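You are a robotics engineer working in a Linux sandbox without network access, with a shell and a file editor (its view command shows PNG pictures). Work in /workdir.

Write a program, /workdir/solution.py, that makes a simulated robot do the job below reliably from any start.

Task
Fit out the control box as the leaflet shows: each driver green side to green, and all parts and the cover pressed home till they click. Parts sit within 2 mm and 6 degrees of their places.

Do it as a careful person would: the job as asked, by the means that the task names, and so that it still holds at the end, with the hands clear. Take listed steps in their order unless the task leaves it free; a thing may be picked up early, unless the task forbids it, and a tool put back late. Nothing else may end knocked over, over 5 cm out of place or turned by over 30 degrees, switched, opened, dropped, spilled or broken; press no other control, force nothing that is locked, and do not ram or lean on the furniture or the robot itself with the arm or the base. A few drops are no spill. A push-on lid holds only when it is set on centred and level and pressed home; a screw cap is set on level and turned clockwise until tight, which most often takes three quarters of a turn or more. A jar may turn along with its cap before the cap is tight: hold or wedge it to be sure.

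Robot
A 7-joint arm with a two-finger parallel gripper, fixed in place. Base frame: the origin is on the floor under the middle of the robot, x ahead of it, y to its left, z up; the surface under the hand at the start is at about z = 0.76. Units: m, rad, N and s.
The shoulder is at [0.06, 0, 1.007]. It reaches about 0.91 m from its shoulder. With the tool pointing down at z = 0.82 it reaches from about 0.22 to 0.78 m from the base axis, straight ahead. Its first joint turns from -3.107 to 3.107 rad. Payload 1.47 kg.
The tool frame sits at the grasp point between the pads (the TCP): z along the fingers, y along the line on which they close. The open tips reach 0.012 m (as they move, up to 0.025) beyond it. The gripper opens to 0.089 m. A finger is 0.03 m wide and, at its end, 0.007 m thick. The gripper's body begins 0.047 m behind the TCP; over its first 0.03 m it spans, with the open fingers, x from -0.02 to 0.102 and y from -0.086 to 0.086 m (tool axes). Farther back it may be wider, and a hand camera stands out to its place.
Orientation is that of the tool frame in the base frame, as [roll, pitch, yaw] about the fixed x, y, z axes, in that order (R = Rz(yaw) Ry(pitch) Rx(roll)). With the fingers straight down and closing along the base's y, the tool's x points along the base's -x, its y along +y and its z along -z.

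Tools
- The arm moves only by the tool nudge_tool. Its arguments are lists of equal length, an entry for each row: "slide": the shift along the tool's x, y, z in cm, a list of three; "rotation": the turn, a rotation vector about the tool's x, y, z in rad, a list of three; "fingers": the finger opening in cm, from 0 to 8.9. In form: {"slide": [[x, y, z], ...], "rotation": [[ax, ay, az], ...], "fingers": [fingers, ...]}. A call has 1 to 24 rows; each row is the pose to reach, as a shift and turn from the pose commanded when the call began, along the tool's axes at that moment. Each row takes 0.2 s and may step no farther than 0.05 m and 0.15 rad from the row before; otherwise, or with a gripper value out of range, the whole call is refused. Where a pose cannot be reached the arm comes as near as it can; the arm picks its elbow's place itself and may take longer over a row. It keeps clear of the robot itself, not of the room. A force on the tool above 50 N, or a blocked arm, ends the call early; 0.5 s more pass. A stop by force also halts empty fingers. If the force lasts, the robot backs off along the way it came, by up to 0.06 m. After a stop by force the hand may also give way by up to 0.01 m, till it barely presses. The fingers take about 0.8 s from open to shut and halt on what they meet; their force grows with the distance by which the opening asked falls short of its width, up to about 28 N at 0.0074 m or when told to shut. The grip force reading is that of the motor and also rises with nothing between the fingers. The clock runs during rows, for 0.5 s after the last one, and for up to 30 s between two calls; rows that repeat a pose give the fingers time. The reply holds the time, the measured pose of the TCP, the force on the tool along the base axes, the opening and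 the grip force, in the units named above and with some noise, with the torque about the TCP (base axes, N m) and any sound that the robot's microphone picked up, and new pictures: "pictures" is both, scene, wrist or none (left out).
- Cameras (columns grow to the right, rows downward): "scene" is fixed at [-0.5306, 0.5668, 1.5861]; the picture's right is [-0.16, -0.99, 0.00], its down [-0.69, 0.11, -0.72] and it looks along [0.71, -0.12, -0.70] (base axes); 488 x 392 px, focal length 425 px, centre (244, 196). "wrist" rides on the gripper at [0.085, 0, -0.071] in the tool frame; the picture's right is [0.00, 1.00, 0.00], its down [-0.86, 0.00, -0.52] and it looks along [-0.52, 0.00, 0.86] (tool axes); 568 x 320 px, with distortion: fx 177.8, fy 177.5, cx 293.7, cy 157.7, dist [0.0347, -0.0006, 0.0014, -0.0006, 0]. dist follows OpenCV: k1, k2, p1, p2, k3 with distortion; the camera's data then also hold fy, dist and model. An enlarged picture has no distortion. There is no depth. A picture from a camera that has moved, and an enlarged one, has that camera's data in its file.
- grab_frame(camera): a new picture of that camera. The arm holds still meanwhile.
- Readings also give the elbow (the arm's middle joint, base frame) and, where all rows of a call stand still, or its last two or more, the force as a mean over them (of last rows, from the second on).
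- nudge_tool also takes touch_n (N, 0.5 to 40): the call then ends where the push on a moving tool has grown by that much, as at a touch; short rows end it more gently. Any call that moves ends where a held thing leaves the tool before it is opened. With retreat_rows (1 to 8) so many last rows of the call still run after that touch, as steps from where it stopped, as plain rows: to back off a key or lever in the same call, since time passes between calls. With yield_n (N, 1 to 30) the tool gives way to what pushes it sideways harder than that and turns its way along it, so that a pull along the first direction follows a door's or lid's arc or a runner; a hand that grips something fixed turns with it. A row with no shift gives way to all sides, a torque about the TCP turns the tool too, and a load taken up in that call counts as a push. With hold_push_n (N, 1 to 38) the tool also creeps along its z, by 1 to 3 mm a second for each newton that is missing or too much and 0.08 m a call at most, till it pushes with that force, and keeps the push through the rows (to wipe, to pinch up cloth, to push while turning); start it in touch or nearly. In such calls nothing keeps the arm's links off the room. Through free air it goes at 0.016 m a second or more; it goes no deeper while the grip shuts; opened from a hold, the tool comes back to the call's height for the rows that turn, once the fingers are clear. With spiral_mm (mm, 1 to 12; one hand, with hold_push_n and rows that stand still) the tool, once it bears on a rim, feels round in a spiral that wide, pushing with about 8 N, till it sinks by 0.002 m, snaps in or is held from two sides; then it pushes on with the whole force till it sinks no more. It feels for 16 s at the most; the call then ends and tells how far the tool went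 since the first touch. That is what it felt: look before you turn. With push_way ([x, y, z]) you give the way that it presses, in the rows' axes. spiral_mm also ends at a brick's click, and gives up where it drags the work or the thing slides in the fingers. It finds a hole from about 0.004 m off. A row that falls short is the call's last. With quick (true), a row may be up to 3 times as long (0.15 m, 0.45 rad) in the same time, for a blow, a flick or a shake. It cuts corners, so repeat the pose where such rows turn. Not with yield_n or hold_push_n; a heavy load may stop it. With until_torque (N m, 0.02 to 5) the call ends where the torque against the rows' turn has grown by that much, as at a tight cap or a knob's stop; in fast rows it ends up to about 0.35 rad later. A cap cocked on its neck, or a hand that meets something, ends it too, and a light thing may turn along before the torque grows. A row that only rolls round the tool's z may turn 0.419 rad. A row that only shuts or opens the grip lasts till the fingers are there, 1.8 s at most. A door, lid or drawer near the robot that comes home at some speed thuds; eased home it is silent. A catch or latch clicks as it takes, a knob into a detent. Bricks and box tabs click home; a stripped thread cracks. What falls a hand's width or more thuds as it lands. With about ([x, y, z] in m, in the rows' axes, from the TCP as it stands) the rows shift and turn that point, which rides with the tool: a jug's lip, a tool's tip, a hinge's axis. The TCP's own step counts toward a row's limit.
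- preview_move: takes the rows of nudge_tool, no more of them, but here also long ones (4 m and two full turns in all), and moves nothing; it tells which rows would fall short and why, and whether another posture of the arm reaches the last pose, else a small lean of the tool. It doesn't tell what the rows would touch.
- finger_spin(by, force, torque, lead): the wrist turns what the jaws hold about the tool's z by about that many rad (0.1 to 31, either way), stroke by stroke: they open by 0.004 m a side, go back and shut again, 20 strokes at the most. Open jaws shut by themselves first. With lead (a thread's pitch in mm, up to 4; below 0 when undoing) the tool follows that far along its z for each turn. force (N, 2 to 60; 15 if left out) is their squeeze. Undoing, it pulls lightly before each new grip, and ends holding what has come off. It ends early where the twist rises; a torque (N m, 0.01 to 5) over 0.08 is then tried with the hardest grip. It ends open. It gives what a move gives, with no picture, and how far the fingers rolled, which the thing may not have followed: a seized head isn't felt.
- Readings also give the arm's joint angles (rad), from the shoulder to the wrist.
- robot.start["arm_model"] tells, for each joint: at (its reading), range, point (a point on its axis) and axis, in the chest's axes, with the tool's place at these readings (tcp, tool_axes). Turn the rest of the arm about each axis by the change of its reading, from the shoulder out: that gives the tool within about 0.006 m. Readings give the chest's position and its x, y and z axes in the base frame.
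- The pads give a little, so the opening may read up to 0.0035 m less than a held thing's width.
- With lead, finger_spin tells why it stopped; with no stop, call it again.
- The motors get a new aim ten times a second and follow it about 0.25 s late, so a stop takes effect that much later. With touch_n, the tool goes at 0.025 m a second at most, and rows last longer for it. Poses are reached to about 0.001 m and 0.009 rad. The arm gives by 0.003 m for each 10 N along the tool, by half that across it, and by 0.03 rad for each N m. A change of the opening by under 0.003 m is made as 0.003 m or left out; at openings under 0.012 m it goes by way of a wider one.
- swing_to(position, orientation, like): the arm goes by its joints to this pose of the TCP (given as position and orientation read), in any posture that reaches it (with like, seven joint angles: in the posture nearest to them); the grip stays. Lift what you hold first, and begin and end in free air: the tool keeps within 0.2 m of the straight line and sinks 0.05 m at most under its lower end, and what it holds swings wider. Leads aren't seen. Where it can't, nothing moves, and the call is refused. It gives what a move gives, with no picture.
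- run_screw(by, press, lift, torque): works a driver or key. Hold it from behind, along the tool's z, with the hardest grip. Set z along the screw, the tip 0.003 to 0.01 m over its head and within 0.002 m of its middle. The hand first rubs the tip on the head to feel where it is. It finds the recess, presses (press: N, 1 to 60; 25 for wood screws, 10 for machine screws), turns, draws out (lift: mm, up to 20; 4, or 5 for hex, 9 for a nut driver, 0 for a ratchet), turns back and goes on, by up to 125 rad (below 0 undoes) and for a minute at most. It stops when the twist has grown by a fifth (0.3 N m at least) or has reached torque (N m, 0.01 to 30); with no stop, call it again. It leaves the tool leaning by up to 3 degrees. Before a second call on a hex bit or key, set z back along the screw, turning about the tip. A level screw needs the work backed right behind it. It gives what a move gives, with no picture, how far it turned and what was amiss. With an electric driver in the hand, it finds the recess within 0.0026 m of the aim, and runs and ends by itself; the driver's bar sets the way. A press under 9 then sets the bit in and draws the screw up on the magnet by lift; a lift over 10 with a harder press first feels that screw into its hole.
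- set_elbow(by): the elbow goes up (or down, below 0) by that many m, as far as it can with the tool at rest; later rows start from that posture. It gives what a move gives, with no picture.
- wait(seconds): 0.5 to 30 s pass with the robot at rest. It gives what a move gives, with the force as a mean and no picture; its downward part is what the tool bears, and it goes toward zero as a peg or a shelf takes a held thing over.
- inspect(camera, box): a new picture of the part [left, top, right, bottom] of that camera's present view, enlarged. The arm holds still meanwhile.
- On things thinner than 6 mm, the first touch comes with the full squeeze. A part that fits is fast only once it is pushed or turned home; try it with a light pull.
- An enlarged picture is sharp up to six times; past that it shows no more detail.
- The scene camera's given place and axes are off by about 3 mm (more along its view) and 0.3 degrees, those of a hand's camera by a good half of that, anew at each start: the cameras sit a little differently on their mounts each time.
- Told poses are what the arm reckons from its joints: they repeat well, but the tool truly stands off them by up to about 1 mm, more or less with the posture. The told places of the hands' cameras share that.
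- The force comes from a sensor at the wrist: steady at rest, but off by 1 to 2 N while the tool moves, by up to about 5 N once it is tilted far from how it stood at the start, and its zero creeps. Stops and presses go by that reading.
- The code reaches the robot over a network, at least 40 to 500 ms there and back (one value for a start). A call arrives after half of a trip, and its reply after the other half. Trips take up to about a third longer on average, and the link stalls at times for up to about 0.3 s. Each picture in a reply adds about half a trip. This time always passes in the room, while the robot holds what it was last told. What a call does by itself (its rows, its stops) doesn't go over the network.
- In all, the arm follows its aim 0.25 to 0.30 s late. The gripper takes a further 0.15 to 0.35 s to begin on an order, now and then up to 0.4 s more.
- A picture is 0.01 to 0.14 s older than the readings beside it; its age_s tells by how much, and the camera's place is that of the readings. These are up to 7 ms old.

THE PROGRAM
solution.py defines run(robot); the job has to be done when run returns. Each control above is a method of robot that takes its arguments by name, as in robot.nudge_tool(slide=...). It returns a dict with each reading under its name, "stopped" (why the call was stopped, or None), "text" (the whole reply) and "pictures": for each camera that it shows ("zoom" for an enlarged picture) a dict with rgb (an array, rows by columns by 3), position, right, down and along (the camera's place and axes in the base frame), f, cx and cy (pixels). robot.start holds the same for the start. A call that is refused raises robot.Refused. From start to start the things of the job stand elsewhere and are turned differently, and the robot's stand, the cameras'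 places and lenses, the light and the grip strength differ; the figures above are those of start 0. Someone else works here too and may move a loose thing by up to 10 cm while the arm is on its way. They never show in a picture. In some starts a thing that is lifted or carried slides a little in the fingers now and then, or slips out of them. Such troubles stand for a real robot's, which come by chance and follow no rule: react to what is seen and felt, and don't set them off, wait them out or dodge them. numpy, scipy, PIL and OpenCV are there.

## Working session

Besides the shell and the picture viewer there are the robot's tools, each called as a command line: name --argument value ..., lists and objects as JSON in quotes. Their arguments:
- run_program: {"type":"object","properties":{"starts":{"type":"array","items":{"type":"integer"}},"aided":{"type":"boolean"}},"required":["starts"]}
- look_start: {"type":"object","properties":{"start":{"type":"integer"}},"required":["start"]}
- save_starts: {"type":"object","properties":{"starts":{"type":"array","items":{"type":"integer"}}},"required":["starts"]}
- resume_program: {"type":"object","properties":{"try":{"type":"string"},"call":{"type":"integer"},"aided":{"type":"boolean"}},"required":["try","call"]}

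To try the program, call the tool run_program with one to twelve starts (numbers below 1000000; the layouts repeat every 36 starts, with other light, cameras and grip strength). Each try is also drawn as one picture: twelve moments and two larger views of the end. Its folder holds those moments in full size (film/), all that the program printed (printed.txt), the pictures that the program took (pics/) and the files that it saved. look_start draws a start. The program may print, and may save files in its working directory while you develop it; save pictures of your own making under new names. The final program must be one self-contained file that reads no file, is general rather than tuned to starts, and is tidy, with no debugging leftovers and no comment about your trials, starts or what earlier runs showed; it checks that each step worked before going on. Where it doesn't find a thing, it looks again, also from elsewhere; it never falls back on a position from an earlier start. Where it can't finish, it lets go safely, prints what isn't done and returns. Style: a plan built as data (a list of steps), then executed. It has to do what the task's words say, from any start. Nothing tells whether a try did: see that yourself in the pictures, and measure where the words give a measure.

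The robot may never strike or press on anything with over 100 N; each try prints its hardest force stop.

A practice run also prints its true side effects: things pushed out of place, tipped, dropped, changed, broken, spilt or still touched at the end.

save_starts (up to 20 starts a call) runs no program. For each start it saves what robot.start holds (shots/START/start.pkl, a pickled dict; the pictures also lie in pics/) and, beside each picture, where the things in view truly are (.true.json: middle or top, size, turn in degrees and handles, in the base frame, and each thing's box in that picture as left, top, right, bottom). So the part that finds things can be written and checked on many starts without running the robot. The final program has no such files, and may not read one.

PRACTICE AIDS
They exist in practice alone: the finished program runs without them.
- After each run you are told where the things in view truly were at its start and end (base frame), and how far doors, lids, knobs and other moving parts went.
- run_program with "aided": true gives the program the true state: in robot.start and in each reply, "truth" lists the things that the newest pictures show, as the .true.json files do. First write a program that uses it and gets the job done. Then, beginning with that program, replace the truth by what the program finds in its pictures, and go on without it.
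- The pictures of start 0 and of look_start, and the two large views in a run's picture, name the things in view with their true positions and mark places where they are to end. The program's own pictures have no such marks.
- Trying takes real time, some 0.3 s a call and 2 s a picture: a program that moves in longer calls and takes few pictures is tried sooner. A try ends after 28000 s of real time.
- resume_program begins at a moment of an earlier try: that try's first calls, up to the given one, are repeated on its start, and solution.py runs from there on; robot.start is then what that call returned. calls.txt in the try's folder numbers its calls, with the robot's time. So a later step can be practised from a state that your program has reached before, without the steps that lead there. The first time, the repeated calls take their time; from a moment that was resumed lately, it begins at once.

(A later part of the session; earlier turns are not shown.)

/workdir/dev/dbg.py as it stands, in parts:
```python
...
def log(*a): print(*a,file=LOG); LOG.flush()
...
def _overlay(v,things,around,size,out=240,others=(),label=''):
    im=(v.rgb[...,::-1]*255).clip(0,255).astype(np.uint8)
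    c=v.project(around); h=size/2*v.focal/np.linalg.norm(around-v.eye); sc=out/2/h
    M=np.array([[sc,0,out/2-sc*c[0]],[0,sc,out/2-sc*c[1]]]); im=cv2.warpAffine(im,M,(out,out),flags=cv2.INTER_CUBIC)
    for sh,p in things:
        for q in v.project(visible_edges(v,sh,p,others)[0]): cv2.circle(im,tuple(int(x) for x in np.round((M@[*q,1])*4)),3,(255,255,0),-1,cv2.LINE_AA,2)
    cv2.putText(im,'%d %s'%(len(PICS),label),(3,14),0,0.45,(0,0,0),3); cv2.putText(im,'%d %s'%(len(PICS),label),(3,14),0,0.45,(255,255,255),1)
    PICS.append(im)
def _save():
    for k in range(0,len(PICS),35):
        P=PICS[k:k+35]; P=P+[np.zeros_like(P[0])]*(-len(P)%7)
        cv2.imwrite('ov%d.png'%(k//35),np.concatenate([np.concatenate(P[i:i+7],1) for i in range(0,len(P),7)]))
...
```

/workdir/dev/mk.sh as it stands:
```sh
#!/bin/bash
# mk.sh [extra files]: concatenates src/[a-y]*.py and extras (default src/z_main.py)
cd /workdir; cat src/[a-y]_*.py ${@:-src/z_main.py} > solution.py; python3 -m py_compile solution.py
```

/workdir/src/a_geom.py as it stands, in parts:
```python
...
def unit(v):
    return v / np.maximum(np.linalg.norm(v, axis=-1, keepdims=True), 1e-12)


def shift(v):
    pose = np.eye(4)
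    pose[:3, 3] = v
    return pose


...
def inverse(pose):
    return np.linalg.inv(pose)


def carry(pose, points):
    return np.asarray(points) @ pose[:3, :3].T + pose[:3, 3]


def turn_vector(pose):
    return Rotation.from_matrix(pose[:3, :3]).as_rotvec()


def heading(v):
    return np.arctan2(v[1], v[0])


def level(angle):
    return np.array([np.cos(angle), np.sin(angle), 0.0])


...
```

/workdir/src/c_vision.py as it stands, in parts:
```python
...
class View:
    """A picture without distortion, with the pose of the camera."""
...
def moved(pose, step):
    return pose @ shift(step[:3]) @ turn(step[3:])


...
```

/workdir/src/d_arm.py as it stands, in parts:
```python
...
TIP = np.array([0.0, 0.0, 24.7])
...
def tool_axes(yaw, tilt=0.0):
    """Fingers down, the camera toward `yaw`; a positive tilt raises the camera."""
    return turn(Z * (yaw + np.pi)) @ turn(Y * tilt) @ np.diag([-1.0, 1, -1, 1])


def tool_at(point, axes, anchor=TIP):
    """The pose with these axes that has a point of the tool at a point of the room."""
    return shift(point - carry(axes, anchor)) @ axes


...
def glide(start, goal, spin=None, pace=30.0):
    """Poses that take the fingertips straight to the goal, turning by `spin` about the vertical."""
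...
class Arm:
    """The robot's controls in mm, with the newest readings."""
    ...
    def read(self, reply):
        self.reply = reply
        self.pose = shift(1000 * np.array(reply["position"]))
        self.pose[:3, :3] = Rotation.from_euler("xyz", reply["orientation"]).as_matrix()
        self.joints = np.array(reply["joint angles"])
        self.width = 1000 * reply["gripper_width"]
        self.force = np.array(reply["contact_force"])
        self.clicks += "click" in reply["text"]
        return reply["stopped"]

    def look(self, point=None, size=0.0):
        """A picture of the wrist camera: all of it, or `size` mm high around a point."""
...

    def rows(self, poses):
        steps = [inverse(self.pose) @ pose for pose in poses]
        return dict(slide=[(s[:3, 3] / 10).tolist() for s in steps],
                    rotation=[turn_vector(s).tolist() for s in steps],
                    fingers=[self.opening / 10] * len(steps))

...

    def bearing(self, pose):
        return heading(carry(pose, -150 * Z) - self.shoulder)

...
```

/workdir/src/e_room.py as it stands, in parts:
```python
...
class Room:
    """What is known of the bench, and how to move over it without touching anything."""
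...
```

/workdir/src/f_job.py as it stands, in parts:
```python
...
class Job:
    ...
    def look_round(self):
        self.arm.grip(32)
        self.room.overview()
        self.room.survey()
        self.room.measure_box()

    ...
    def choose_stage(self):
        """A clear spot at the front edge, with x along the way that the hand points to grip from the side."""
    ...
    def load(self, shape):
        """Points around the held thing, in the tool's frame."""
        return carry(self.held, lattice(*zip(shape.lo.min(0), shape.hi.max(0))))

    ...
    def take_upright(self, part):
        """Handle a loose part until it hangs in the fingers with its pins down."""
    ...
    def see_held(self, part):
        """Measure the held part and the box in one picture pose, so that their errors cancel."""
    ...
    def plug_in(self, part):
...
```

```bash
cd /workdir; cat > solution.py <<'EOF'
import numpy as np, cv2, pickle
from scipy.spatial.transform import Rotation as R
def run(robot):
    rng=np.random.default_rng(0); cur=np.zeros(3); out=[]
    for k in range(70):
        g=rng.uniform(-3,3,3) if k<40 else cur+rng.uniform(-0.4,0.4,3) if k<60 else cur
        n=3
        r=robot.nudge_tool(slide=[((g-cur)/10).tolist()]*n,rotation=[[0,0,0]]*n,fingers=[0]*n); cur=g
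        out.append([*g,*r['position'],*r['orientation'],*r['joint angles']])
    np.save('m.npy',out)
EOF
```

```text
(no output)
```

resume_program --try "011_start2" --call 128

```text
start 2: the program ran to its end; ended at 302 s after 70 calls; force stops 0; side effects: cb ten is still touched; picture: runs/016_start2/film.png
truly, at the start (base frame, m): control box middle [0.611, 0.025, 0.774], turned 75.0 degrees; motor driver middle [0.477, 0.246, 0.767], turned -27.0 degrees; motor driver middle [0.659, 0.267, 0.767], turned -96.0 degrees; motor driver middle [0.69, 0.193, 0.767], turned -14.0 degrees; extruder driver middle [0.509, 0.32, 0.767], turned 17.0 degrees; ten-amp fuse middle [0.529, 0.136, 0.762], turned -22.0 degrees; twenty-amp fuse middle [0.592, 0.213, 0.767], turned 71.0 degrees; bed relay middle [0.477, 0.068, 0.768], turned -152.0 degrees; fan cover middle [0.567, -0.178, 0.789], turned 102.0 degrees
truly, at the end (base frame, m): control box middle [0.611, 0.025, 0.774], turned 75.0 degrees; motor driver middle [0.51, -0.01, 0.767], turned -12.0 degrees; motor driver middle [0.659, 0.267, 0.767], turned -96.0 degrees; motor driver middle [0.69, 0.193, 0.767], turned -14.0 degrees; extruder driver middle [0.509, 0.32, 0.767], turned 17.0 degrees; ten-amp fuse middle [0.619, -0.024, 0.825], turned 75.0 degrees; twenty-amp fuse middle [0.592, 0.213, 0.767], turned 71.0 degrees; bed relay middle [0.477, 0.068, 0.768], turned -152.0 degrees; fan cover middle [0.567, -0.178, 0.789], turned 102.0 degrees; flux brush middle [0.715, 0.04, 0.769], turned -90.0 degrees; test cradle clamp middle [0.8, 0.007, 0.847], turned to 105.0 degrees (shut 0.0, open 105.0); lithium cell middle [0.748, 0.119, 0.769], turned -85.0 degrees; test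 cradle middle [0.805, -0.06, 0.776], turned -90.0 degrees; black banana plug middle [0.843, -0.04, 0.793], turned -90.0 degrees; lithium cell middle [0.811, 0.109, 0.769], turned -85.0 degrees; red banana plug middle [0.843, -0.08, 0.793], turned -90.0 degrees
truly, parts that move: test cradle clamp turns from 0 (shut) to 105 (open) degrees: 105 at the start, 105 to 105 on the way, 105 at the end
```

```bash
cd /workdir; python3 -c "
import numpy as np,glob
from scipy.spatial.transform import Rotation as R
np.set_printoptions(precision=2,suppress=True,linewidth=200)
m=np.load(sorted(glob.glob('runs/*/m.npy'))[-1]); g=m[:,:3]; Rs=R.from_euler('xyz',m[:,6:9]); R0=Rs.mean()
p=m[:,3:6]*1000+Rs.apply([0,0,30]); e=R0.inv().apply(p-p.mean(0))-(g-g.mean(0))
print('std',e[:40].std(0),e[40:60].std(0),e[60:].std(0),'max',abs(e).max(0)); print('rot',(R0.inv()*Rs).as_rotvec().std(0)*1000)
d=np.diff(g,axis=0); print('dir corr',np.linalg.lstsq(np.sign(d[:39]),e[1:40],rcond=None)[0])
print(np.c_[g,e][36:]); print((m[40:62,9:]*1000).astype(int))
"
```

```text
std [0.28 0.28 0.25] [0.23 0.33 0.42] [0. 0. 0.] max [0.88 0.79 0.69]
rot [0. 0. 0.]
dir corr [[-0.02  0.06  0.02]
 [-0.04 -0.09  0.02]
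 [-0.   -0.04 -0.01]]
[[-2.76  1.39  0.69  0.61 -0.38 -0.08]
 [-2.83  1.32 -2.9   0.38 -0.01 -0.18]
 [ 1.55  0.08  2.57  0.29  0.28  0.33]
 [-2.6   2.05 -2.6   0.61 -0.12  0.17]
 [-2.73  1.99 -2.23 -0.18 -0.76 -0.19]
 [-2.68  1.8  -2.43 -0.12 -0.59  0.1 ]
 [-2.37  1.58 -2.73 -0.4  -0.28  0.4 ]
 [-2.54  1.65 -2.69 -0.23 -0.35  0.36]
 [-2.29  1.7  -2.86 -0.48 -0.39  0.52]
 [-2.36  1.95 -2.76 -0.41 -0.65  0.42]
 [-1.99  1.85 -2.72 -0.16  0.23  0.41]
 [-1.92  2.13 -3.   -0.47  0.08 -0.59]
 [-1.99  2.45 -3.37 -0.41 -0.35 -0.12]
 [-1.73  2.39 -3.1  -0.67 -0.28 -0.39]
 [-2.13  2.28 -3.44 -0.27 -0.17 -0.05]
 [-2.    2.1  -3.28 -0.4   0.01 -0.21]
 [-1.65  1.8  -2.99 -0.75  0.31 -0.5 ]
 [-2.    1.7  -3.04 -0.4   0.4  -0.45]
 [-2.01  2.08 -2.82 -0.39  0.02 -0.67]
 [-2.16  1.9  -2.53  0.11  0.05  0.41]
 [-1.86  1.91 -2.65 -0.18  0.14  0.43]
 [-1.46  1.76 -2.91 -0.58  0.29  0.69]
 [-1.16  2.01 -2.77 -0.88  0.04  0.55]
 [-0.79  2.35 -2.58 -0.11  0.12  0.21]
 [-0.79  2.35 -2.58 -0.11  0.12  0.21]
 [-0.79  2.35 -2.58 -0.11  0.12  0.21]
 [-0.79  2.35 -2.58 -0.11  0.12  0.21]
 [-0.79  2.35 -2.58 -0.11  0.12  0.21]
 [-0.79  2.35 -2.58 -0.11  0.12  0.21]
 [-0.79  2.35 -2.58 -0.11  0.12  0.21]
 [-0.79  2.35 -2.58 -0.11  0.12  0.21]
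 [-0.79  2.35 -2.58 -0.11  0.12  0.21]
 [-0.79  2.35 -2.58 -0.11  0.12  0.21]
 [-0.79  2.35 -2.58 -0.11  0.12  0.21]]
[[ -354   490   442  1773  -396   988 -1042]
 [ -354   490   442  1773  -396   988 -1042]
 [ -354   490   442  1773  -396   988 -1042]
 [ -354   490   442  1773  -396   988 -1042]
 [ -354   490   442  1773  -396   988 -1042]
 [ -354   490   442  1773  -396   988 -1042]
 [ -353   492   442  1770  -396   990 -1040]
 [ -353   490   442  1768  -396   991 -1042]
 [ -353   492   442  1768  -396   991 -1042]
 [ -353   492   442  1768  -396   991 -1042]
 [ -353   492   442  1768  -396   991 -1042]
 [ -353   492   442  1768  -396   991 -1042]
 [ -353   492   442  1768  -396   991 -1042]
 [ -353   492   442  1768  -396   991 -1042]
 [ -353   492   442  1768  -396   991 -1042]
 [ -353   492   442  1770  -396   990 -1040]
 [ -353   492   442  1770  -396   990 -1040]
 [ -353   492   442  1770  -396   990 -1040]
 [ -353   492   442  1770  -396   990 -1040]
 [ -351   496   442  1766  -398   991 -1040]
 [ -351   496   442  1766  -398   991 -1040]
 [ -351   496   442  1766  -398   991 -1040]]
```

View /workdir/runs/016_start2/film.png

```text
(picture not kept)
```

```bash
cd /workdir; ls runs/016_start2/film; python3 -c "
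from PIL import Image
import glob
f=sorted(glob.glob('runs/016_start2/film/*.png'))
ims=[Image.open(x) for x in f]; print(ims[0].size)
W=Image.new('RGB',(1600,3*300))
for k,i in enumerate(ims):
    w,h=i.size; W.paste(i.crop((int(w*.52),int(h*.32),int(w*.72),int(h*.51))).resize((400,300),Image.BICUBIC),(k%4*400,k//4*300))
W.save('/tmp/a.png')"
```

```text
00_219s.png
01_231s.png
02_231s.png
03_244s.png
04_257s.png
05_257s.png
06_271s.png
07_271s.png
08_286s.png
09_301s.png
10_301s.png
11_302s.png
(640, 400)
```

View /tmp/a.png

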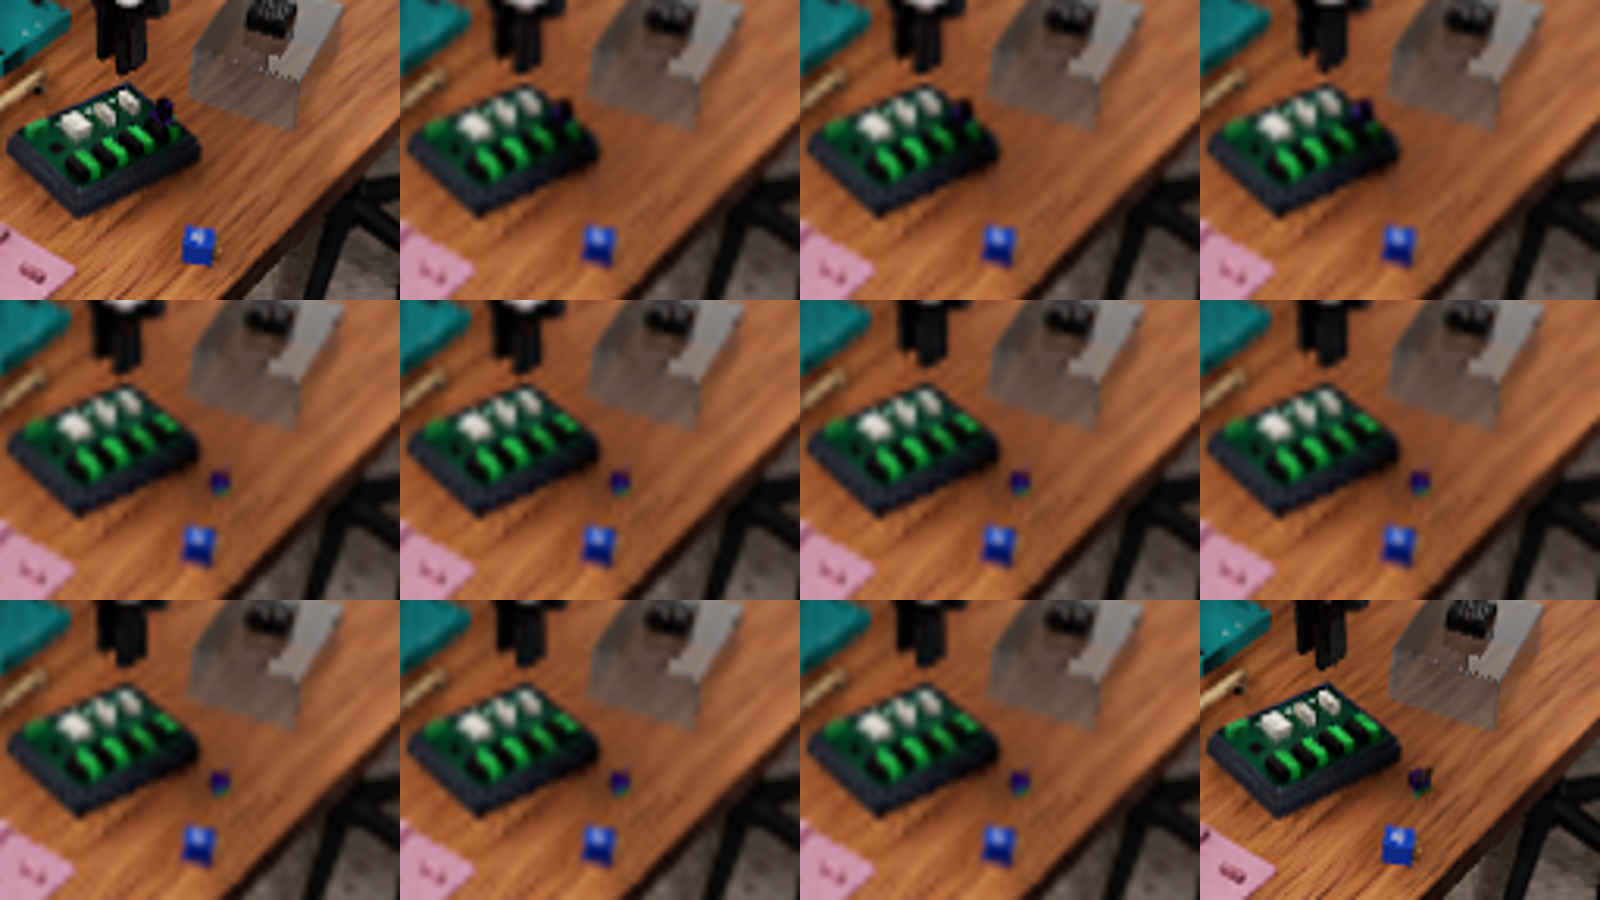

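```bash
cd /workdir
python3 - <<'EOF'
import re
p='src/d_arm.py'; s=open(p).read()
s=s.replace('''        self.pose[:3, :3] = Rotation.from_euler("xyz", reply["orientation"]).as_matrix()
''','''        self.pose[:3, :3] = Rotation.from_euler("xyz", reply["orientation"]).as_matrix()
        self.aim = self.pose
''')
a=s.index('    def rows(self, poses):'); b=s.index('    def bearing(self, pose):')
s=s[:a]+'''    def nudge(self, poses, **options):
        """One call's rows. The joints move in small steps, so short moves count from the aim, not the reading."""
        steps = [inverse(self.aim) @ pose for pose in poses]
        stopped = self.read(self.robot.nudge_tool(
            slide=[(s[:3, 3] / 10).tolist() for s in steps], rotation=[turn_vector(s).tolist() for s in steps],
            fingers=[self.opening / 10] * len(steps), **options))
        miss = inverse(poses[-1]) @ self.pose
        if not stopped and np.linalg.norm(self.force) > 5:
            self.aim = poses[-1]
        elif not stopped and np.linalg.norm(miss[:3, 3]) < 1.2 and np.linalg.norm(steps[-1][:3, 3]) < 40:
            self.aim = moved(poses[-1], 0.3 * np.r_[miss[:3, 3], turn_vector(miss)])
        return stopped or ("out of reach" if np.linalg.norm(miss[:3, 3]) > 30 else None)

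    def follow(self, poses, **options):
        """Run through the poses; gives the reason if the arm was stopped on the way."""
        poses, stopped = list(poses) + poses[-1:] * 2, None
        while poses and not stopped:
            count = 16 if len(poses) > 20 else 20
            stopped = self.nudge(glide(self.aim, poses[0], pace=45)[:4] + poses[1:count], **options)
            poses = poses[count:]
        return stopped

    def move(self, goal, pace=30.0, **options):
        return self.follow(glide(self.aim, goal, pace=pace), **options)

    def rise(self, by):
        return self.move(shift(by * Z) @ self.aim, pace=15)

    def feel(self, goal, force=3.0):
        """Go straight to the goal, slower toward the end, and stop at a touch."""
        length = np.linalg.norm(goal[:3, 3] - self.aim[:3, 3])
        near = shift(unit(self.aim[:3, 3] - goal[:3, 3]) * min(length, 7)) @ goal
        return self.follow(glide(self.aim, near, pace=3.5) + glide(near, goal, pace=1.2), touch_n=force)

    def grip(self, opening):
        self.opening = opening
        self.follow([self.aim] * 2)

'''+s[b:]
open(p,'w').write(s)
EOF
cat >> dev/dbg.py <<'EOF'
# ---- checkpoints
import os,glob as _glob
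_SH={'BOX':BOX,'TRAY':TRAY,'COVER':COVER,**{'P%d'%k:p.shape for k,p in enumerate(PARTS)}}
class Counter:
    def __init__(s,robot,n=0): s._r=robot; s.n=n; s.start=robot.start; s.Refused=robot.Refused
    def __getattr__(s,name):
        f=getattr(s._r,name)
        def g(**k): s.n+=1; return f(**k)
        return g
class _P(pickle.Pickler):
    def persistent_id(s,o):
        if isinstance(o,Counter): return 'robot'
        if isinstance(o,Shape): return next(k for k,v in _SH.items() if v is o)
        if isinstance(o,View): return ('view',o.pic,o.pose,getattr(o,'clear',np.zeros(0)).astype(np.float16))
        if isinstance(o,Job): return None
def checkpoint(job,tag):
    arm,room=job.arm,job.room
    d=dict(job={k:(tuple(v) if isinstance(v,tuple) else v) for k,v in vars(job).items() if k not in('arm','room')},arm=vars(arm),room={k:v for k,v in vars(room).items() if k!='arm'})
    os.makedirs('/workdir/ck',exist_ok=True)
    name='/workdir/ck/%s_%d_%s.pkl'%(CKID,arm.robot.n,tag.replace(' ',''))
    _P(open(name,'wb')).dump(d); log('== checkpoint',os.path.basename(name))
CKID='%05d'%(hash((time.time(),os.getpid()))%100000)
def restore(robot,key):
    name=_glob.glob('/workdir/ck/%s_*'%key)[0]; c=Counter(robot,int(key.split('_')[1]))
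    class U(pickle.Unpickler):
        def persistent_load(s,i):
            if i=='robot': return c
            if isinstance(i,str): return _SH[i]
            v=View(i[1]); v.pose=i[2]; v.clear=i[3].astype(np.float32); return v
    d=U(open(name,'rb')).load(); job=Job.__new__(Job); job.arm=Arm.__new__(Arm); job.room=Room.__new__(Room)
    vars(job).update(d['job']); vars(job.arm).update(d['arm']); vars(job.room).update(d['room']); job.room.arm=job.arm
    if getattr(job,'grasp',None) is not None: job.grasp=Grasp(*job.grasp)
    return job
EOF
cat > dev/e7.py <<'EOF'
def push(job,rel,limit,step=1.5):
    arm=job.arm
    for k in range(24):
        c=arm.clicks
        s=arm.follow([shift(-step*Z+0.12*arm.force*[1,1,0])@arm.aim]); log('   push',rel(),arm.force,'click'*(arm.clicks-c))
        if s or arm.force[2]>limit or arm.clicks>c: break
def insert(job,part):
    arm=job.arm; room=job.room
    seat=job.plug_in(part)
    rel=lambda: (inverse(room.poses[BOX]@seat)@arm.pose@job.held)[:3,3]
    log('touch',rel(),arm.force)
    job.see_held(part)
    push(job,rel,12)
    job.see_held(part)
    arm.move(arm.pose); arm.grip(job.grasp.width+8); arm.rise(25); arm.grip(0)
    top=part.shape.hi[:,2].max(); S=room.poses[BOX]@seat
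    yaw=heading(S[:3,0]); yaw+=np.pi*(level(yaw)@arm.pose[:3,0]<0)
    goal=tool_at(carry(S,[0,3*part.keyed,top]),tool_axes(yaw))
    arm.move(shift(12*Z)@goal); arm.feel(shift(-2*Z)@goal)
    rel=lambda: carry(inverse(S),carry(arm.pose,TIP))-top*Z
    log('top touch',rel(),arm.force)
    push(job,rel,42,2.0); log(arm.reply['text'][-150:])
    push(job,rel,0,2.0)
    arm.move(shift(3*Z)@arm.pose); arm.feel(shift(-2*Z)@goal); log('top touch',rel(),arm.force)
    arm.rise(30); arm.grip(32); room.fitted.append((part.shape,part.seat))
    _overlay(arm.look(S[:3,3],60),[(part.shape,S)],S[:3,3],48)
def run(robot):
    job=Job(Counter(robot)); arm=job.arm; room=job.room
    try:
        job.look_round(); job.choose_stage()
        for part in (PARTS[0],PARTS[4],PARTS[6]):
            job.take_upright(part); checkpoint(job,part.name); insert(job,part)
        checkpoint(job,'end')
    except Trouble as e: print('trouble',e)
    finally: _save()
EOF
bash dev/mk.sh dev/dbg.py dev/e7.py
```

```text
(no output)
```

run_program --starts '[2,1,3]'

```text
start 2: the program ran to its end; ended at 444 s after 299 calls; force stops 0; side effects: none; picture: runs/017_start2/film.png
truly, at the start (base frame, m): control box middle [0.611, 0.025, 0.774], turned 75.0 degrees; motor driver middle [0.477, 0.246, 0.767], turned -27.0 degrees; motor driver middle [0.659, 0.267, 0.767], turned -96.0 degrees; motor driver middle [0.69, 0.193, 0.767], turned -14.0 degrees; extruder driver middle [0.509, 0.32, 0.767], turned 17.0 degrees; ten-amp fuse middle [0.529, 0.136, 0.762], turned -22.0 degrees; twenty-amp fuse middle [0.592, 0.213, 0.767], turned 71.0 degrees; bed relay middle [0.477, 0.068, 0.768], turned -152.0 degrees; fan cover middle [0.567, -0.178, 0.789], turned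 102.0 degrees
truly, at the end (base frame, m): control box middle [0.611, 0.025, 0.774], turned 75.0 degrees; motor driver middle [0.575, -0.012, 0.792], turned 75.0 degrees; motor driver middle [0.659, 0.267, 0.767], turned -96.0 degrees; motor driver middle [0.69, 0.193, 0.767], turned -14.0 degrees; extruder driver middle [0.509, 0.32, 0.767], turned 17.0 degrees; ten-amp fuse middle [0.619, -0.01, 0.781], turned 78.0 degrees; twenty-amp fuse middle [0.592, 0.213, 0.767], turned 71.0 degrees; bed relay middle [0.637, 0.068, 0.788], turned 74.0 degrees; fan cover middle [0.567, -0.178, 0.789], turned 102.0 degrees; flux brush middle [0.715, 0.04, 0.769], turned -90.0 degrees; test cradle clamp middle [0.8, 0.007, 0.847], turned to 105.0 degrees (shut 0.0, open 105.0); lithium cell middle [0.748, 0.119, 0.769], turned -85.0 degrees; lithium cell middle [0.811, 0.109, 0.769], turned -85.0 degrees; test cradle middle [0.805, -0.06, 0.776], turned -90.0 degrees; antistatic holder middle [0.592, 0.24, 0.766], turned -90.0 degrees; black banana plug middle [0.843, -0.04, 0.793], turned -90.0 degrees
truly, parts that move: test cradle clamp turns from 0 (shut) to 105 (open) degrees: 105 at the start, 105 to 105 on the way, 105 at the end; soldering station power switch turns from -12 (shut) to 12 (open) degrees: -12 at the start, -12 to -12 on the way, -12 at the end

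start 1: the program ran to its end; ended at 63 s after 34 calls; force stops 0; side effects: none; picture: runs/017_start1/film.png
truly, at the start (base frame, m): control box middle [0.605, 0.101, 0.774], turned -93.0 degrees; motor driver middle [0.691, 0.312, 0.767], turned -78.0 degrees; motor driver middle [0.495, 0.101, 0.767], turned 134.0 degrees; motor driver middle [0.505, 0.243, 0.767], turned 16.0 degrees; extruder driver middle [0.719, 0.209, 0.767], turned -1.0 degrees; ten-amp fuse middle [0.474, 0.002, 0.762], turned 174.0 degrees; twenty-amp fuse middle [0.496, 0.046, 0.762], turned 161.0 degrees; bed relay middle [0.716, 0.266, 0.768], turned 14.0 degrees; fan cover middle [0.577, -0.121, 0.789], turned 59.0 degrees
truly, at the end (base frame, m): control box middle [0.605, 0.101, 0.774], turned -93.0 degrees; motor driver middle [0.691, 0.312, 0.767], turned -78.0 degrees; motor driver middle [0.495, 0.101, 0.767], turned 134.0 degrees; motor driver middle [0.484, 0.299, 0.767], turned 13.0 degrees; extruder driver middle [0.719, 0.209, 0.767], turned -1.0 degrees; ten-amp fuse middle [0.474, 0.002, 0.762], turned 174.0 degrees; twenty-amp fuse middle [0.496, 0.046, 0.762], turned 161.0 degrees; bed relay middle [0.716, 0.266, 0.768], turned 14.0 degrees; fan cover middle [0.577, -0.121, 0.789], turned 59.0 degrees; antistatic holder middle [0.592, 0.29, 0.766], turned -90.0 degrees; lithium cell middle [0.748, 0.169, 0.769], turned -85.0 degrees; driver board middle [0.755, 0.29, 0.764], turned -82.0 degrees; flux brush middle [0.715, 0.09, 0.769], turned -90.0 degrees; lithium cell middle [0.811, 0.159, 0.769], turned -85.0 degrees; test cradle clamp middle [0.8, 0.057, 0.847], turned to 105.0 degrees (shut 0.0, open 105.0); test cradle middle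 [0.805, -0.01, 0.776], turned -90.0 degrees
truly, parts that move: test cradle clamp turns from 0 (shut) to 105 (open) degrees: 105 at the start, 105 to 105 on the way, 105 at the end; soldering station power switch turns from -12 (shut) to 12 (open) degrees: -12 at the start, -12 to -12 on the way, -12 at the end; soldering station heat dial turns from 0 (shut) to 180 (open) degrees: 0 at the start, 0 to 0 on the way, 0 at the end
trouble the fingers don't hold the part (0.0 mm)

start 3: the program ran to its end; ended at 231 s after 138 calls; force stops 0; side effects: none; picture: runs/017_start3/film.png
truly, at the start (base frame, m): control box middle [0.672, 0.05, 0.774], turned 178.0 degrees; motor driver middle [0.557, 0.244, 0.767], turned -48.0 degrees; motor driver middle [0.691, 0.317, 0.771], turned 35.0 degrees; motor driver middle [0.736, 0.246, 0.767], turned -122.0 degrees; extruder driver middle [0.771, -0.071, 0.767], turned 107.0 degrees; ten-amp fuse middle [0.688, 0.28, 0.767], turned 48.0 degrees; twenty-amp fuse middle [0.52, -0.004, 0.762], turned 128.0 degrees; bed relay middle [0.558, 0.099, 0.768], turned -37.0 degrees; fan cover middle [0.613, -0.121, 0.789], turned -163.0 degrees; antistatic holder middle [0.643, 0.236, 0.766], turned -86.0 degrees; flux brush middle [0.765, 0.04, 0.769], turned -90.0 degrees; lithium cell middle [0.798, 0.119, 0.769], turned -85.0 degrees; test cradle clamp middle [0.85, 0.007, 0.847], turned to 105.0 degrees (shut 0.0, open 105.0); driver board middle [0.805, 0.24, 0.764], turned -82.0 degrees
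truly, at the end (base frame, m): control box middle [0.672, 0.05, 0.774], turned 178.0 degrees; motor driver middle [0.557, 0.244, 0.767], turned -48.0 degrees; motor driver middle [0.751, 0.279, 0.767], turned 120.0 degrees; motor driver middle [0.7, 0.024, 0.79], turned 178.0 degrees; ten-amp fuse middle [0.687, 0.281, 0.767], turned 48.0 degrees; twenty-amp fuse middle [0.52, -0.004, 0.762], turned 128.0 degrees; bed relay middle [0.558, 0.099, 0.768], turned -37.0 degrees; antistatic holder middle [0.642, 0.237, 0.766], turned -85.0 degrees; driver board middle [0.805, 0.24, 0.764], turned -82.0 degrees; solder reel middle [0.812, 0.34, 0.796], turned -90.0 degrees; lithium cell middle [0.798, 0.119, 0.769], turned -85.0 degrees; plywood tag middle [0.895, 0.23, 0.762], turned -96.0 degrees; soldering station heat dial middle [0.856, 0.434, 0.788], turned to 0.0 degrees (shut 0.0, open 180.0); soldering station middle [0.924, 0.44, 0.805], turned -90.0 degrees; control box leaflet middle [0.645, 0.568, 0.893], turned -86.0 degrees; test cradle clamp middle [0.85, 0.007, 0.847], turned to 105.0 degrees (shut 0.0, open 105.0)
truly, parts that move: test cradle clamp turns from 0 (shut) to 105 (open) degrees: 105 at the start, 105 to 105 on the way, 105 at the end; soldering station heat dial turns from 0 (shut) to 180 (open) degrees: 0 at the start, 0 to 0 on the way, 0 at the end; heat gun trigger slides from 0 (shut) to 8 (open) mm: -0 at the start, -0 to -0 on the way, -0 at the end
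trouble the fingers came down on something
```

```bash
cd /workdir; for d in runs/017_*; do echo $d; grep -v -e '^     scores' -e grasp -e gripped -e done -e 'stop: stopped in row.*as much as was asked' $d/log.txt | cut -c1-170; done
```

```text
runs/017_start1
stage [ 502. -400.  760.] head 0.30 edge [440.   0. 760.] cover [ 575.91 -121.64  760.  ]
examine X driver [508. 242. 768.] 0.49 [498.85 242.04 768.02] tilt 102 head 16 pic 0
   ! close_on the fingers don't hold the part (0.0 mm)
runs/017_start2
stage [ 502. -400.  760.] head 0.30 edge [440.   0. 760.] cover [ 566.65 -177.85  760.  ]
examine X driver [478. 242. 768.] 0.45 [470.83 248.52 768.44] tilt 102 head -28 pic 0
examine X driver [ 496.58 -401.68  767.25] 0.34 [ 499.48 -399.1   768.18] tilt 102 head -163 pic 1
examine X driver [ 512.  -400.   771.3] 0.38 [ 511.3  -399.51  765.39] tilt 0 head 16 pic 2
== checkpoint 08207_73_Xdriver.pkl
  see dheld [ 2.73 -0.52  0.21] [ 0.13 -2.14 -0.24] dbox [ 0.18 -0.72 -0.1 ] rel [ 2.34  2.22 33.05] [ 0.1 -2.2 -0. ] pic 3
  see dheld [-0.34 -0.04 -0.25] [-0.08  0.33 -0.13] dbox [-0.28  0.22  0.21] rel [-0.55  1.08 10.71] [-0.   0.6 -0.2] pic 4
  see dheld [0.16 0.04 0.12] [ 0.05 -0.01 -0.13] dbox [0.26 0.18 0.14] rel [-0.54  1.57  8.92] [ 0.2 -0.2 -0.4] pic 5
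touch [ 1.17 -0.55  5.15] [0.7 2.4 2. ]
  see dheld [ 0.44 -0.05  0.23] [-0.03 -1.11 -0.12] dbox [ 0.26  0.05 -0.02] rel [0.84 1.23 5.49] [-0.1 -0.8  0.1] pic 6
   push [ 1.29 -0.67  5.2 ] [0.6 2.7 3.8] 
   push [ 1.26 -0.57  4.91] [-0.4  2.6  5.8] 
   push [ 1.22 -0.79  4.5 ] [-1.4  2.8  7.9] 
   push [ 1.33 -1.39  3.5 ] [-1.   1.8  9.3] 
   push [ 1.38 -1.58  3.  ] [-1.   1.3 10. ] 
   push [ 1.3  -1.7   2.51] [-1.4  0.3 12.1] 
  see dheld [-1.55  0.03 -1.18] [-0.08  1.56 -0.01] dbox [-0.07 -0.2  -0.04] rel [-0.73  0.14  1.39] [-0.4  0.5 -0. ] pic 7
top touch [0.19 3.08 2.33] [-0.3  0.4  0.4]
   push [0.17 2.71 2.33] [-1.7  0.4  4. ] 
   push [0.26 2.49 2.33] [-2.6 -0.2  7.3] 
   push [0.31 2.45 2.03] [-3.   0.2 10. ] 
   push [0.47 2.09 1.63] [-4.6  0.5 13.7] 
   push [ 0.49  2.58 -1.67] [-1.4  0.1 10.3] 
   push [ 0.61  2.53 -1.77] [-5.   0.4 15.2] 
   push [ 0.58  2.51 -1.77] [-4.   0.2 17.8] 
   push [ 0.53  2.51 -1.87] [-6.1  0.2 21.7] 
   push [ 0.53  2.63 -1.86] [-4.7  0.1 24.1] 
   push [ 0.53  2.63 -1.86] [-6.7  0.1 28. ] 
   push [ 0.5   2.58 -1.96] [-5.9  0.  30.5] 
   push [ 0.5   2.58 -1.96] [-7.9 -0.1 34.4] 
   push [ 0.48  2.6  -1.96] [-7.4 -0.1 37.1] 
   push [ 0.48  2.5  -2.06] [-8.   0.7 40.2] 
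   push [ 0.45  2.57 -2.06] [-8.7 -0.3 43.5] 
n about the tool's z of: [5.061, -2.443]
chest position: [-0.001, -0.0001, 1.007]
chest axes: [[1.0, 0.0, 0.001], [0.0, 1.0, 0.0], [-0.001, 0.0, 1.0]]
   push [ 0.35  2.76 -1.95] [-7.6 -0.3 46.2] 
top touch [-0.38  3.42 -1.47] [-0.1  0.6  0.2]
examine 10 A fuse [526. 134. 768.] 0.51 [530.4  134.4  761.83] tilt 86 head 158 pic 9
examine 10 A fuse [ 498.76 -401.    762.02] 0.53 [ 501.9  -398.93  761.7 ] tilt 86 head -163 pic 10
== checkpoint 08207_154_10Afuse.pkl
  see dheld [ 0.56  0.58 -2.94] [-0.01  1.68 -0.04] dbox [ 0.31  0.36 -0.2 ] rel [ 0.12  2.06 30.56] [   2.6    0.2 -179.9] pic 11
  see dheld [-0.16  0.08  0.21] [-0.01 -0.88  0.02] dbox [-0.29 -0.22  0.1 ] rel [-0.1   1.42 10.99] [  -1.7    0.3 -179.7] pic 12
  see dheld [ 0.71 -0.17 -0.75] [ 0.07  0.7  -0.05] dbox [ 0.07 -0.12  0.14] rel [-1.78  1.37  7.96] [ -1.2   0.  179.7] pic 13
touch [-0.68  0.86  3.11] [-0.5  0.7  0.6]
  see dheld [ 0.58  0.11 -0.42] [0.06 0.5  0.01] dbox [ 0.16  0.11 -0.06] rel [-0.52  0.89  3.06] [   0.9    0.1 -179.9] pic 14
   push [0.09 1.31 2.81] [-1.4  0.7  3.7] 
   push [0.06 1.41 2.81] [-1.7  0.4  5.4] 
   push [0.13 1.45 2.85] [-1.2  0.3  7.9] 
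   push [0.03 1.42 2.75] [-1.8  0.2  9.7] 
   push [0.07 1.59 2.79] [-3.6  0.2 13.2] 
  see dheld [-0.23 -0.01  0.3 ] [ 0.   -0.65  0.03] dbox [-0.03 -0.11 -0.08] rel [-0.04  0.13  3.33] [  -0.7   -0.3 -180. ] pic 15
top touch [ 0.31 -0.04 -2.01] [-0.1  0.5 -0.2]
   push [ 0.47  0.1  -4.01] [0.2 0.5 0.1] 
   push [-0.21 -0.28 -6.01] [ 0.1  0.1 -0.1] 
   push [-0.06 -0.45 -8.41] [ 0.1  0.5 -0.2] 
   push [ -0.12  -0.27 -10.31] [-0.1  0.6  0.1] 
   push [ -0.05  -0.15 -12.11] [0.1 0.5 0. ] 
   push [ -0.76   0.13 -13.41] [0.9 1.8 2.2] 
   push [ -0.62   0.01 -13.51] [-1.7  1.3  6.2] 
   push [ -0.62   0.01 -13.51] [-4.   1.2 10. ] 
   push [ -0.66   0.08 -13.51] [-4.3  0.3 13. ] 
   push [ -0.59   0.04 -13.51] [-3.6  0.9 14.3] 
   push [ -0.64   0.02 -13.51] [-5.5  0.8 17.9] 
   push [ -0.66   0.09 -13.51] [-6.2 -0.1 21.1] 
   push [ -0.64   0.02 -13.51] [-6.7  0.6 24.2] 
   push [ -0.64   0.09 -13.51] [-7.3 -0.5 27.3] 
   push [ -0.63   0.04 -13.51] [-7.8  0.3 30.2] 
   push [ -0.61   0.05 -13.51] [-6.7  0.2 32.5] 
   push [ -0.61   0.05 -13.51] [-8.6  0.  36.1] 
   push [ -0.8   0.1 -13.4] [-8.7 -0.2 40.4] 
   push [ -0.89   0.07 -13.4 ] [-6.6 -0.4 41.1] 
   push [ -0.9   0.1 -13.5] [-8.6 -0.5 44.7] 
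rn about the tool's z of: [5.061, -2.269]
chest position: [-0.001, 0.0, 1.0071]
chest axes: [[1.0, 0.0, 0.0011], [0.0, 1.0, 0.0], [-0.0011, 0.0, 1.0]]
   push [ -0.87   0.1  -13.5 ] [-7.5 -0.6 47.1] 
top touch [-0.04  0.27 -2.21] [-0.4  0.1 -0.2]
examine bed relay [476.  68. 768.] 0.52 [466.92  63.51 767.4 ] tilt 92 head 28 pic 17
examine bed relay [ 492.73 -402.87  767.6 ] 0.41 [ 500.33 -399.79  767.47] tilt 90 head -163 pic 18
== checkpoint 08207_241_bedrelay.pkl
  see dheld [ 0.54 -0.56 -2.14] [-0.29 -1.52 -0.05] dbox [-0.22  0.01 -0.15] rel [ 1.41  1.52 32.11] [ 0.  -1.6 -0.1] pic 19
  see dheld [-1.04 -0.04 -0.66] [ 0.04 -0.57  0.04] dbox [0.07 0.06 0.13] rel [-1.52  1.8   9.7 ] [-0.1 -0.6  0.2] pic 20
  see dheld [0.45 0.1  0.37] [ 0.03 -0.08  0.09] dbox [-0.27  0.21 -0.04] rel [0.21 1.81 9.21] [ 0.2 -0.2  0.4] pic 21
touch [-0.29  0.27  4.31] [-0.2  1.2  0.1]
  see dheld [ 0.03 -0.11 -0.2 ] [ 0.01 -1.64  0.04] dbox [ 0.29 -0.22 -0.01] rel [-0.68  2.1   4.55] [-0.2 -1.6 -0. ] pic 22
   push [-0.49 -0.01  4.11] [-0.1  1.   2.4] 
   push [-0.53 -0.02  4.13] [-2.1  0.6  6. ] 
   push [-0.53 -0.02  4.13] [-3.   0.3  7.9] 
   push [-0.19 -0.89  3.25] [-1.   0.4  8. ] 
   push [-0.09 -0.86  3.25] [-2.5  0.  11.2] 
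   push [-0.13 -0.96  3.08] [-3.3 -0.1 12.7] 
  see dheld [-0.78  0.01 -0.14] [0.02 1.87 0.03] dbox [-0.27 -0.02 -0.05] rel [-1.13  0.97  3.36] [-0.5  0.6 -0.3] pic 23
top touch [-0.27 -0.18 -2.01] [-0.2  0.7  0. ]
   push [-0.1  -0.02 -4.21] [-0.2  0.7 -0.2] 
   push [-0.17 -0.14 -6.11] [-0.3  1.  -0.3] 
   push [-0.1  -0.01 -8.01] [-0.1  0.7 -0.1] 
   push [ -0.19  -0.03 -10.11] [0.2 0.8 0. ] 
   push [ -0.33   0.14 -12.11] [0.2 0.8 0.1] 
   push [  0.48  -0.56 -13.81] [-0.1  0.5 -0.1] 
   push [  0.43  -0.36 -16.01] [0.3 0.7 0.3] 
   push [  1.06  -1.39 -16.51] [0.8 0.2 2.7] 
   push [  1.11  -1.66 -16.91] [1.3 0.  4. ] 
   push [  0.94  -2.39 -17.72] [ 1.2 -0.1  6.6] 
   push [  0.99   0.33 -24.21] [-0.4  0.4  0.6] 
   push [  1.18  -0.34 -25.71] [-0.5  0.5  0.3] 
   push [  1.2   -0.44 -25.81] [-1.8  0.2  3.5] 
   push [  1.2   -0.44 -25.81] [-4.1  0.   7.4] 
   push [  1.2   -0.49 -25.81] [-4.2  0.6 10.1] 
   push [  1.2   -0.51 -25.81] [-4.7 -0.4 13.1] 
   push [  1.18  -0.47 -25.81] [-4.6  0.2 15.9] 
   push [  1.18  -0.51 -25.81] [-6.4  0.  19.3] 
   push [  1.18  -0.56 -25.81] [-7.  -1.  22.6] 
   push [  1.15  -0.49 -25.81] [-6.9 -0.4 25.2] 
   push [  1.18  -0.49 -25.81] [-5.6 -0.5 27.6] 
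   push [  1.13  -0.49 -25.81] [-7.5 -0.8 31.1] 
   push [  1.15  -0.52 -25.8 ] [-6.7 -1.  33.5] 
   push [  1.12  -0.47 -25.8 ] [-7.1 -0.3 36.3] 
 tool's z of: [4.887, -2.443]
chest position: [-0.0008, -0.0001, 1.0068]
chest axes: [[1.0, 0.0, 0.0009], [0.0, 1.0, 0.0001], [-0.0009, -0.0001, 1.0]]
   push [  1.22  -0.5  -25.8 ] [-8.  -1.4 39.1] 
top touch [ 0.05 -0.56 -2.21] [ 0.   0.7 -0.3]
== checkpoint 08207_299_end.pkl
runs/017_start3
stage [ 550. -420.  760.] head 0.30 edge [488.   0. 760.] cover [ 610.58 -122.81  760.  ]
examine X driver [734. 244. 768.] 0.41 [737.79 250.71 768.46] tilt 102 head -121 pic 0
examine X driver [ 544.58 -421.68  767.25] 0.33 [ 549.52 -419.5   768.57] tilt 102 head -163 pic 1
examine X driver [ 560.  -420.   771.3] 0.31 [ 558.64 -420.32  765.64] tilt 4 head 40 pic 2
== checkpoint 42718_74_Xdriver.pkl
  see dheld [ 0.96 -0.06 -0.81] [-1.1  -2.39  0.4 ] dbox [ 0.43 -0.72 -0.4 ] rel [ 3.02  0.26 32.74] [-1.1 -2.3  0.4] pic 3
  see dheld [-0.12  0.    0.19] [-0.14  0.15  0.13] dbox [ 1.36 -0.56 -0.63] rel [ 0.41  1.07 11.53] [ 0.   0.  -0.3] pic 4
  see dheld [-0.2  -0.01  0.15] [-0.06  0.23  0.16] dbox [ 0.51  1.33 -0.84] rel [ 1.59 -1.57  9.42] [-0.1  0.3  0.7] pic 5
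touch [-0.76  0.22  7.21] [-0.5  0.2  0.4]
  see dheld [ 0.35  0.04 -0.29] [-0.   -0.77  0.1 ] dbox [ 0.04 -2.07  0.15] rel [1.63 2.82 6.92] [ 0.2 -0.5  0.3] pic 6
   push [-0.13  1.69  6.8 ] [-1.4  0.2  3.1] 
   push [-0.18  1.71  6.8 ] [-1.1 -0.3  4. ] 
   push [-0.15  1.74  6.8 ] [-1.4  0.3  6.5] 
   push [-0.15  1.74  6.8 ] [-2.3  0.3  7.9] 
   push [-0.15  1.74  6.8 ] [-4.1  0.3 10.9] 
   push [-0.4   1.71  6.8 ] [-4.9  0.5 12.2] 
  see dheld [ 0.4   0.   -0.73] [-0.02  1.44 -0.02] dbox [-0.12  0.33  0.01] rel [2.24 1.87 6.12] [0.  1.  0.3] pic 7
top touch [-0.16  2.93 -1.89] [-0.3  0.1  0.2]
   push [ 0.22  3.24 -4.09] [-0.4  0.   0.1] 
   push [-0.1   3.18 -5.19] [ 0.5 -0.1  1.8] 
   push [-0.6   3.16 -5.59] [0.1 0.  4.5] 
   push [-1.55  3.03 -6.39] [0.8 0.1 5.9] 
   push [-1.65  3.03 -6.39] [-0.4  0.1  8.6] 
   push [-1.96  3.22 -6.79] [-0.5 -0.1 10.7] 
   push [-2.23  3.21 -6.99] [ 0.3  0.  11.8] 
   push [-2.53  3.2  -7.19] [-1.   0.  14.6] 
   push [-2.48  3.2  -7.19] [-2.6  0.2 17.7] 
   push [-2.78  3.09 -7.29] [-4.   0.  20.7] 
   push [-2.73  3.09 -7.29] [-4.4 -0.4 22.9] 
   push [-2.78  3.09 -7.29] [-4.7  0.1 25.1] 
   push [-2.78  3.09 -7.29] [-6.2  0.1 28. ] 
   push [-2.78  3.07 -7.28] [-4.8  0.1 29.6] 
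   push [-2.78  3.07 -7.28] [-6.4  0.3 32.4] 
   push [-2.8   3.07 -7.28] [-4.3  0.3 34.1] 
   push [-2.75  3.07 -7.28] [-5.9  0.3 36.9] 
   push [-2.85  3.07 -7.28] [-5.8 -0.3 39.1] 
   push [-2.88  3.07 -7.28] [-5.7  0.4 41.3] 
about the tool's z of: [3.491, -3.491]
chest position: [-0.001, 0.0001, 1.0069]
chest axes: [[1.0, 0.0, 0.0011], [0.0, 1.0, 0.0], [-0.0011, 0.0, 1.0]]
   push [-2.82  3.07 -7.28] [-5.9 -0.3 43.6] 
top touch [-0.3   3.17 -2.89] [-0.5  0.2 -0.1]
examine 10 A fuse [684. 276. 768.] 0.53 [688.8  282.22 766.6 ] tilt 86 head -131 pic 9
   ! close_on the fingers came down on something
```

```bash
cd /workdir; grep -h -i -e heard -e click runs/017_*/log.txt | cut -c1-200; python3 -c "
from PIL import Image
a=Image.open('runs/017_start2/ov0.png'); b=Image.open('runs/017_start3/ov0.png'); print(a.size,b.size)
W=Image.new('RGB',(a.width,a.height+b.height)); W.paste(a,(0,0)); W.paste(b,(0,a.height)); W.save('/tmp/a.png')"; cat runs/017_start2/pics/000_wrist.json; echo; cat runs/017_start2/pics/091_zoom.json
```

```text
(1680, 960) (1680, 480)
{"position": [0.3043, -0.2121, 1.1658], "right": [-0.0003, 1.0, -0.0005], "down": [0.8568, 0.0005, 0.5155], "along": [0.5155, -0.0004, -0.8568], "f": 177.8, "cx": 293.7, "cy": 157.7, "fy": 177.5, "dist": [0.0347, -0.0006, 0.0014, -0.0006, 0], "model": "radial", "age_s": 0.028}cat: runs/017_start2/pics/091_zoom.json: No such file or directory
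```

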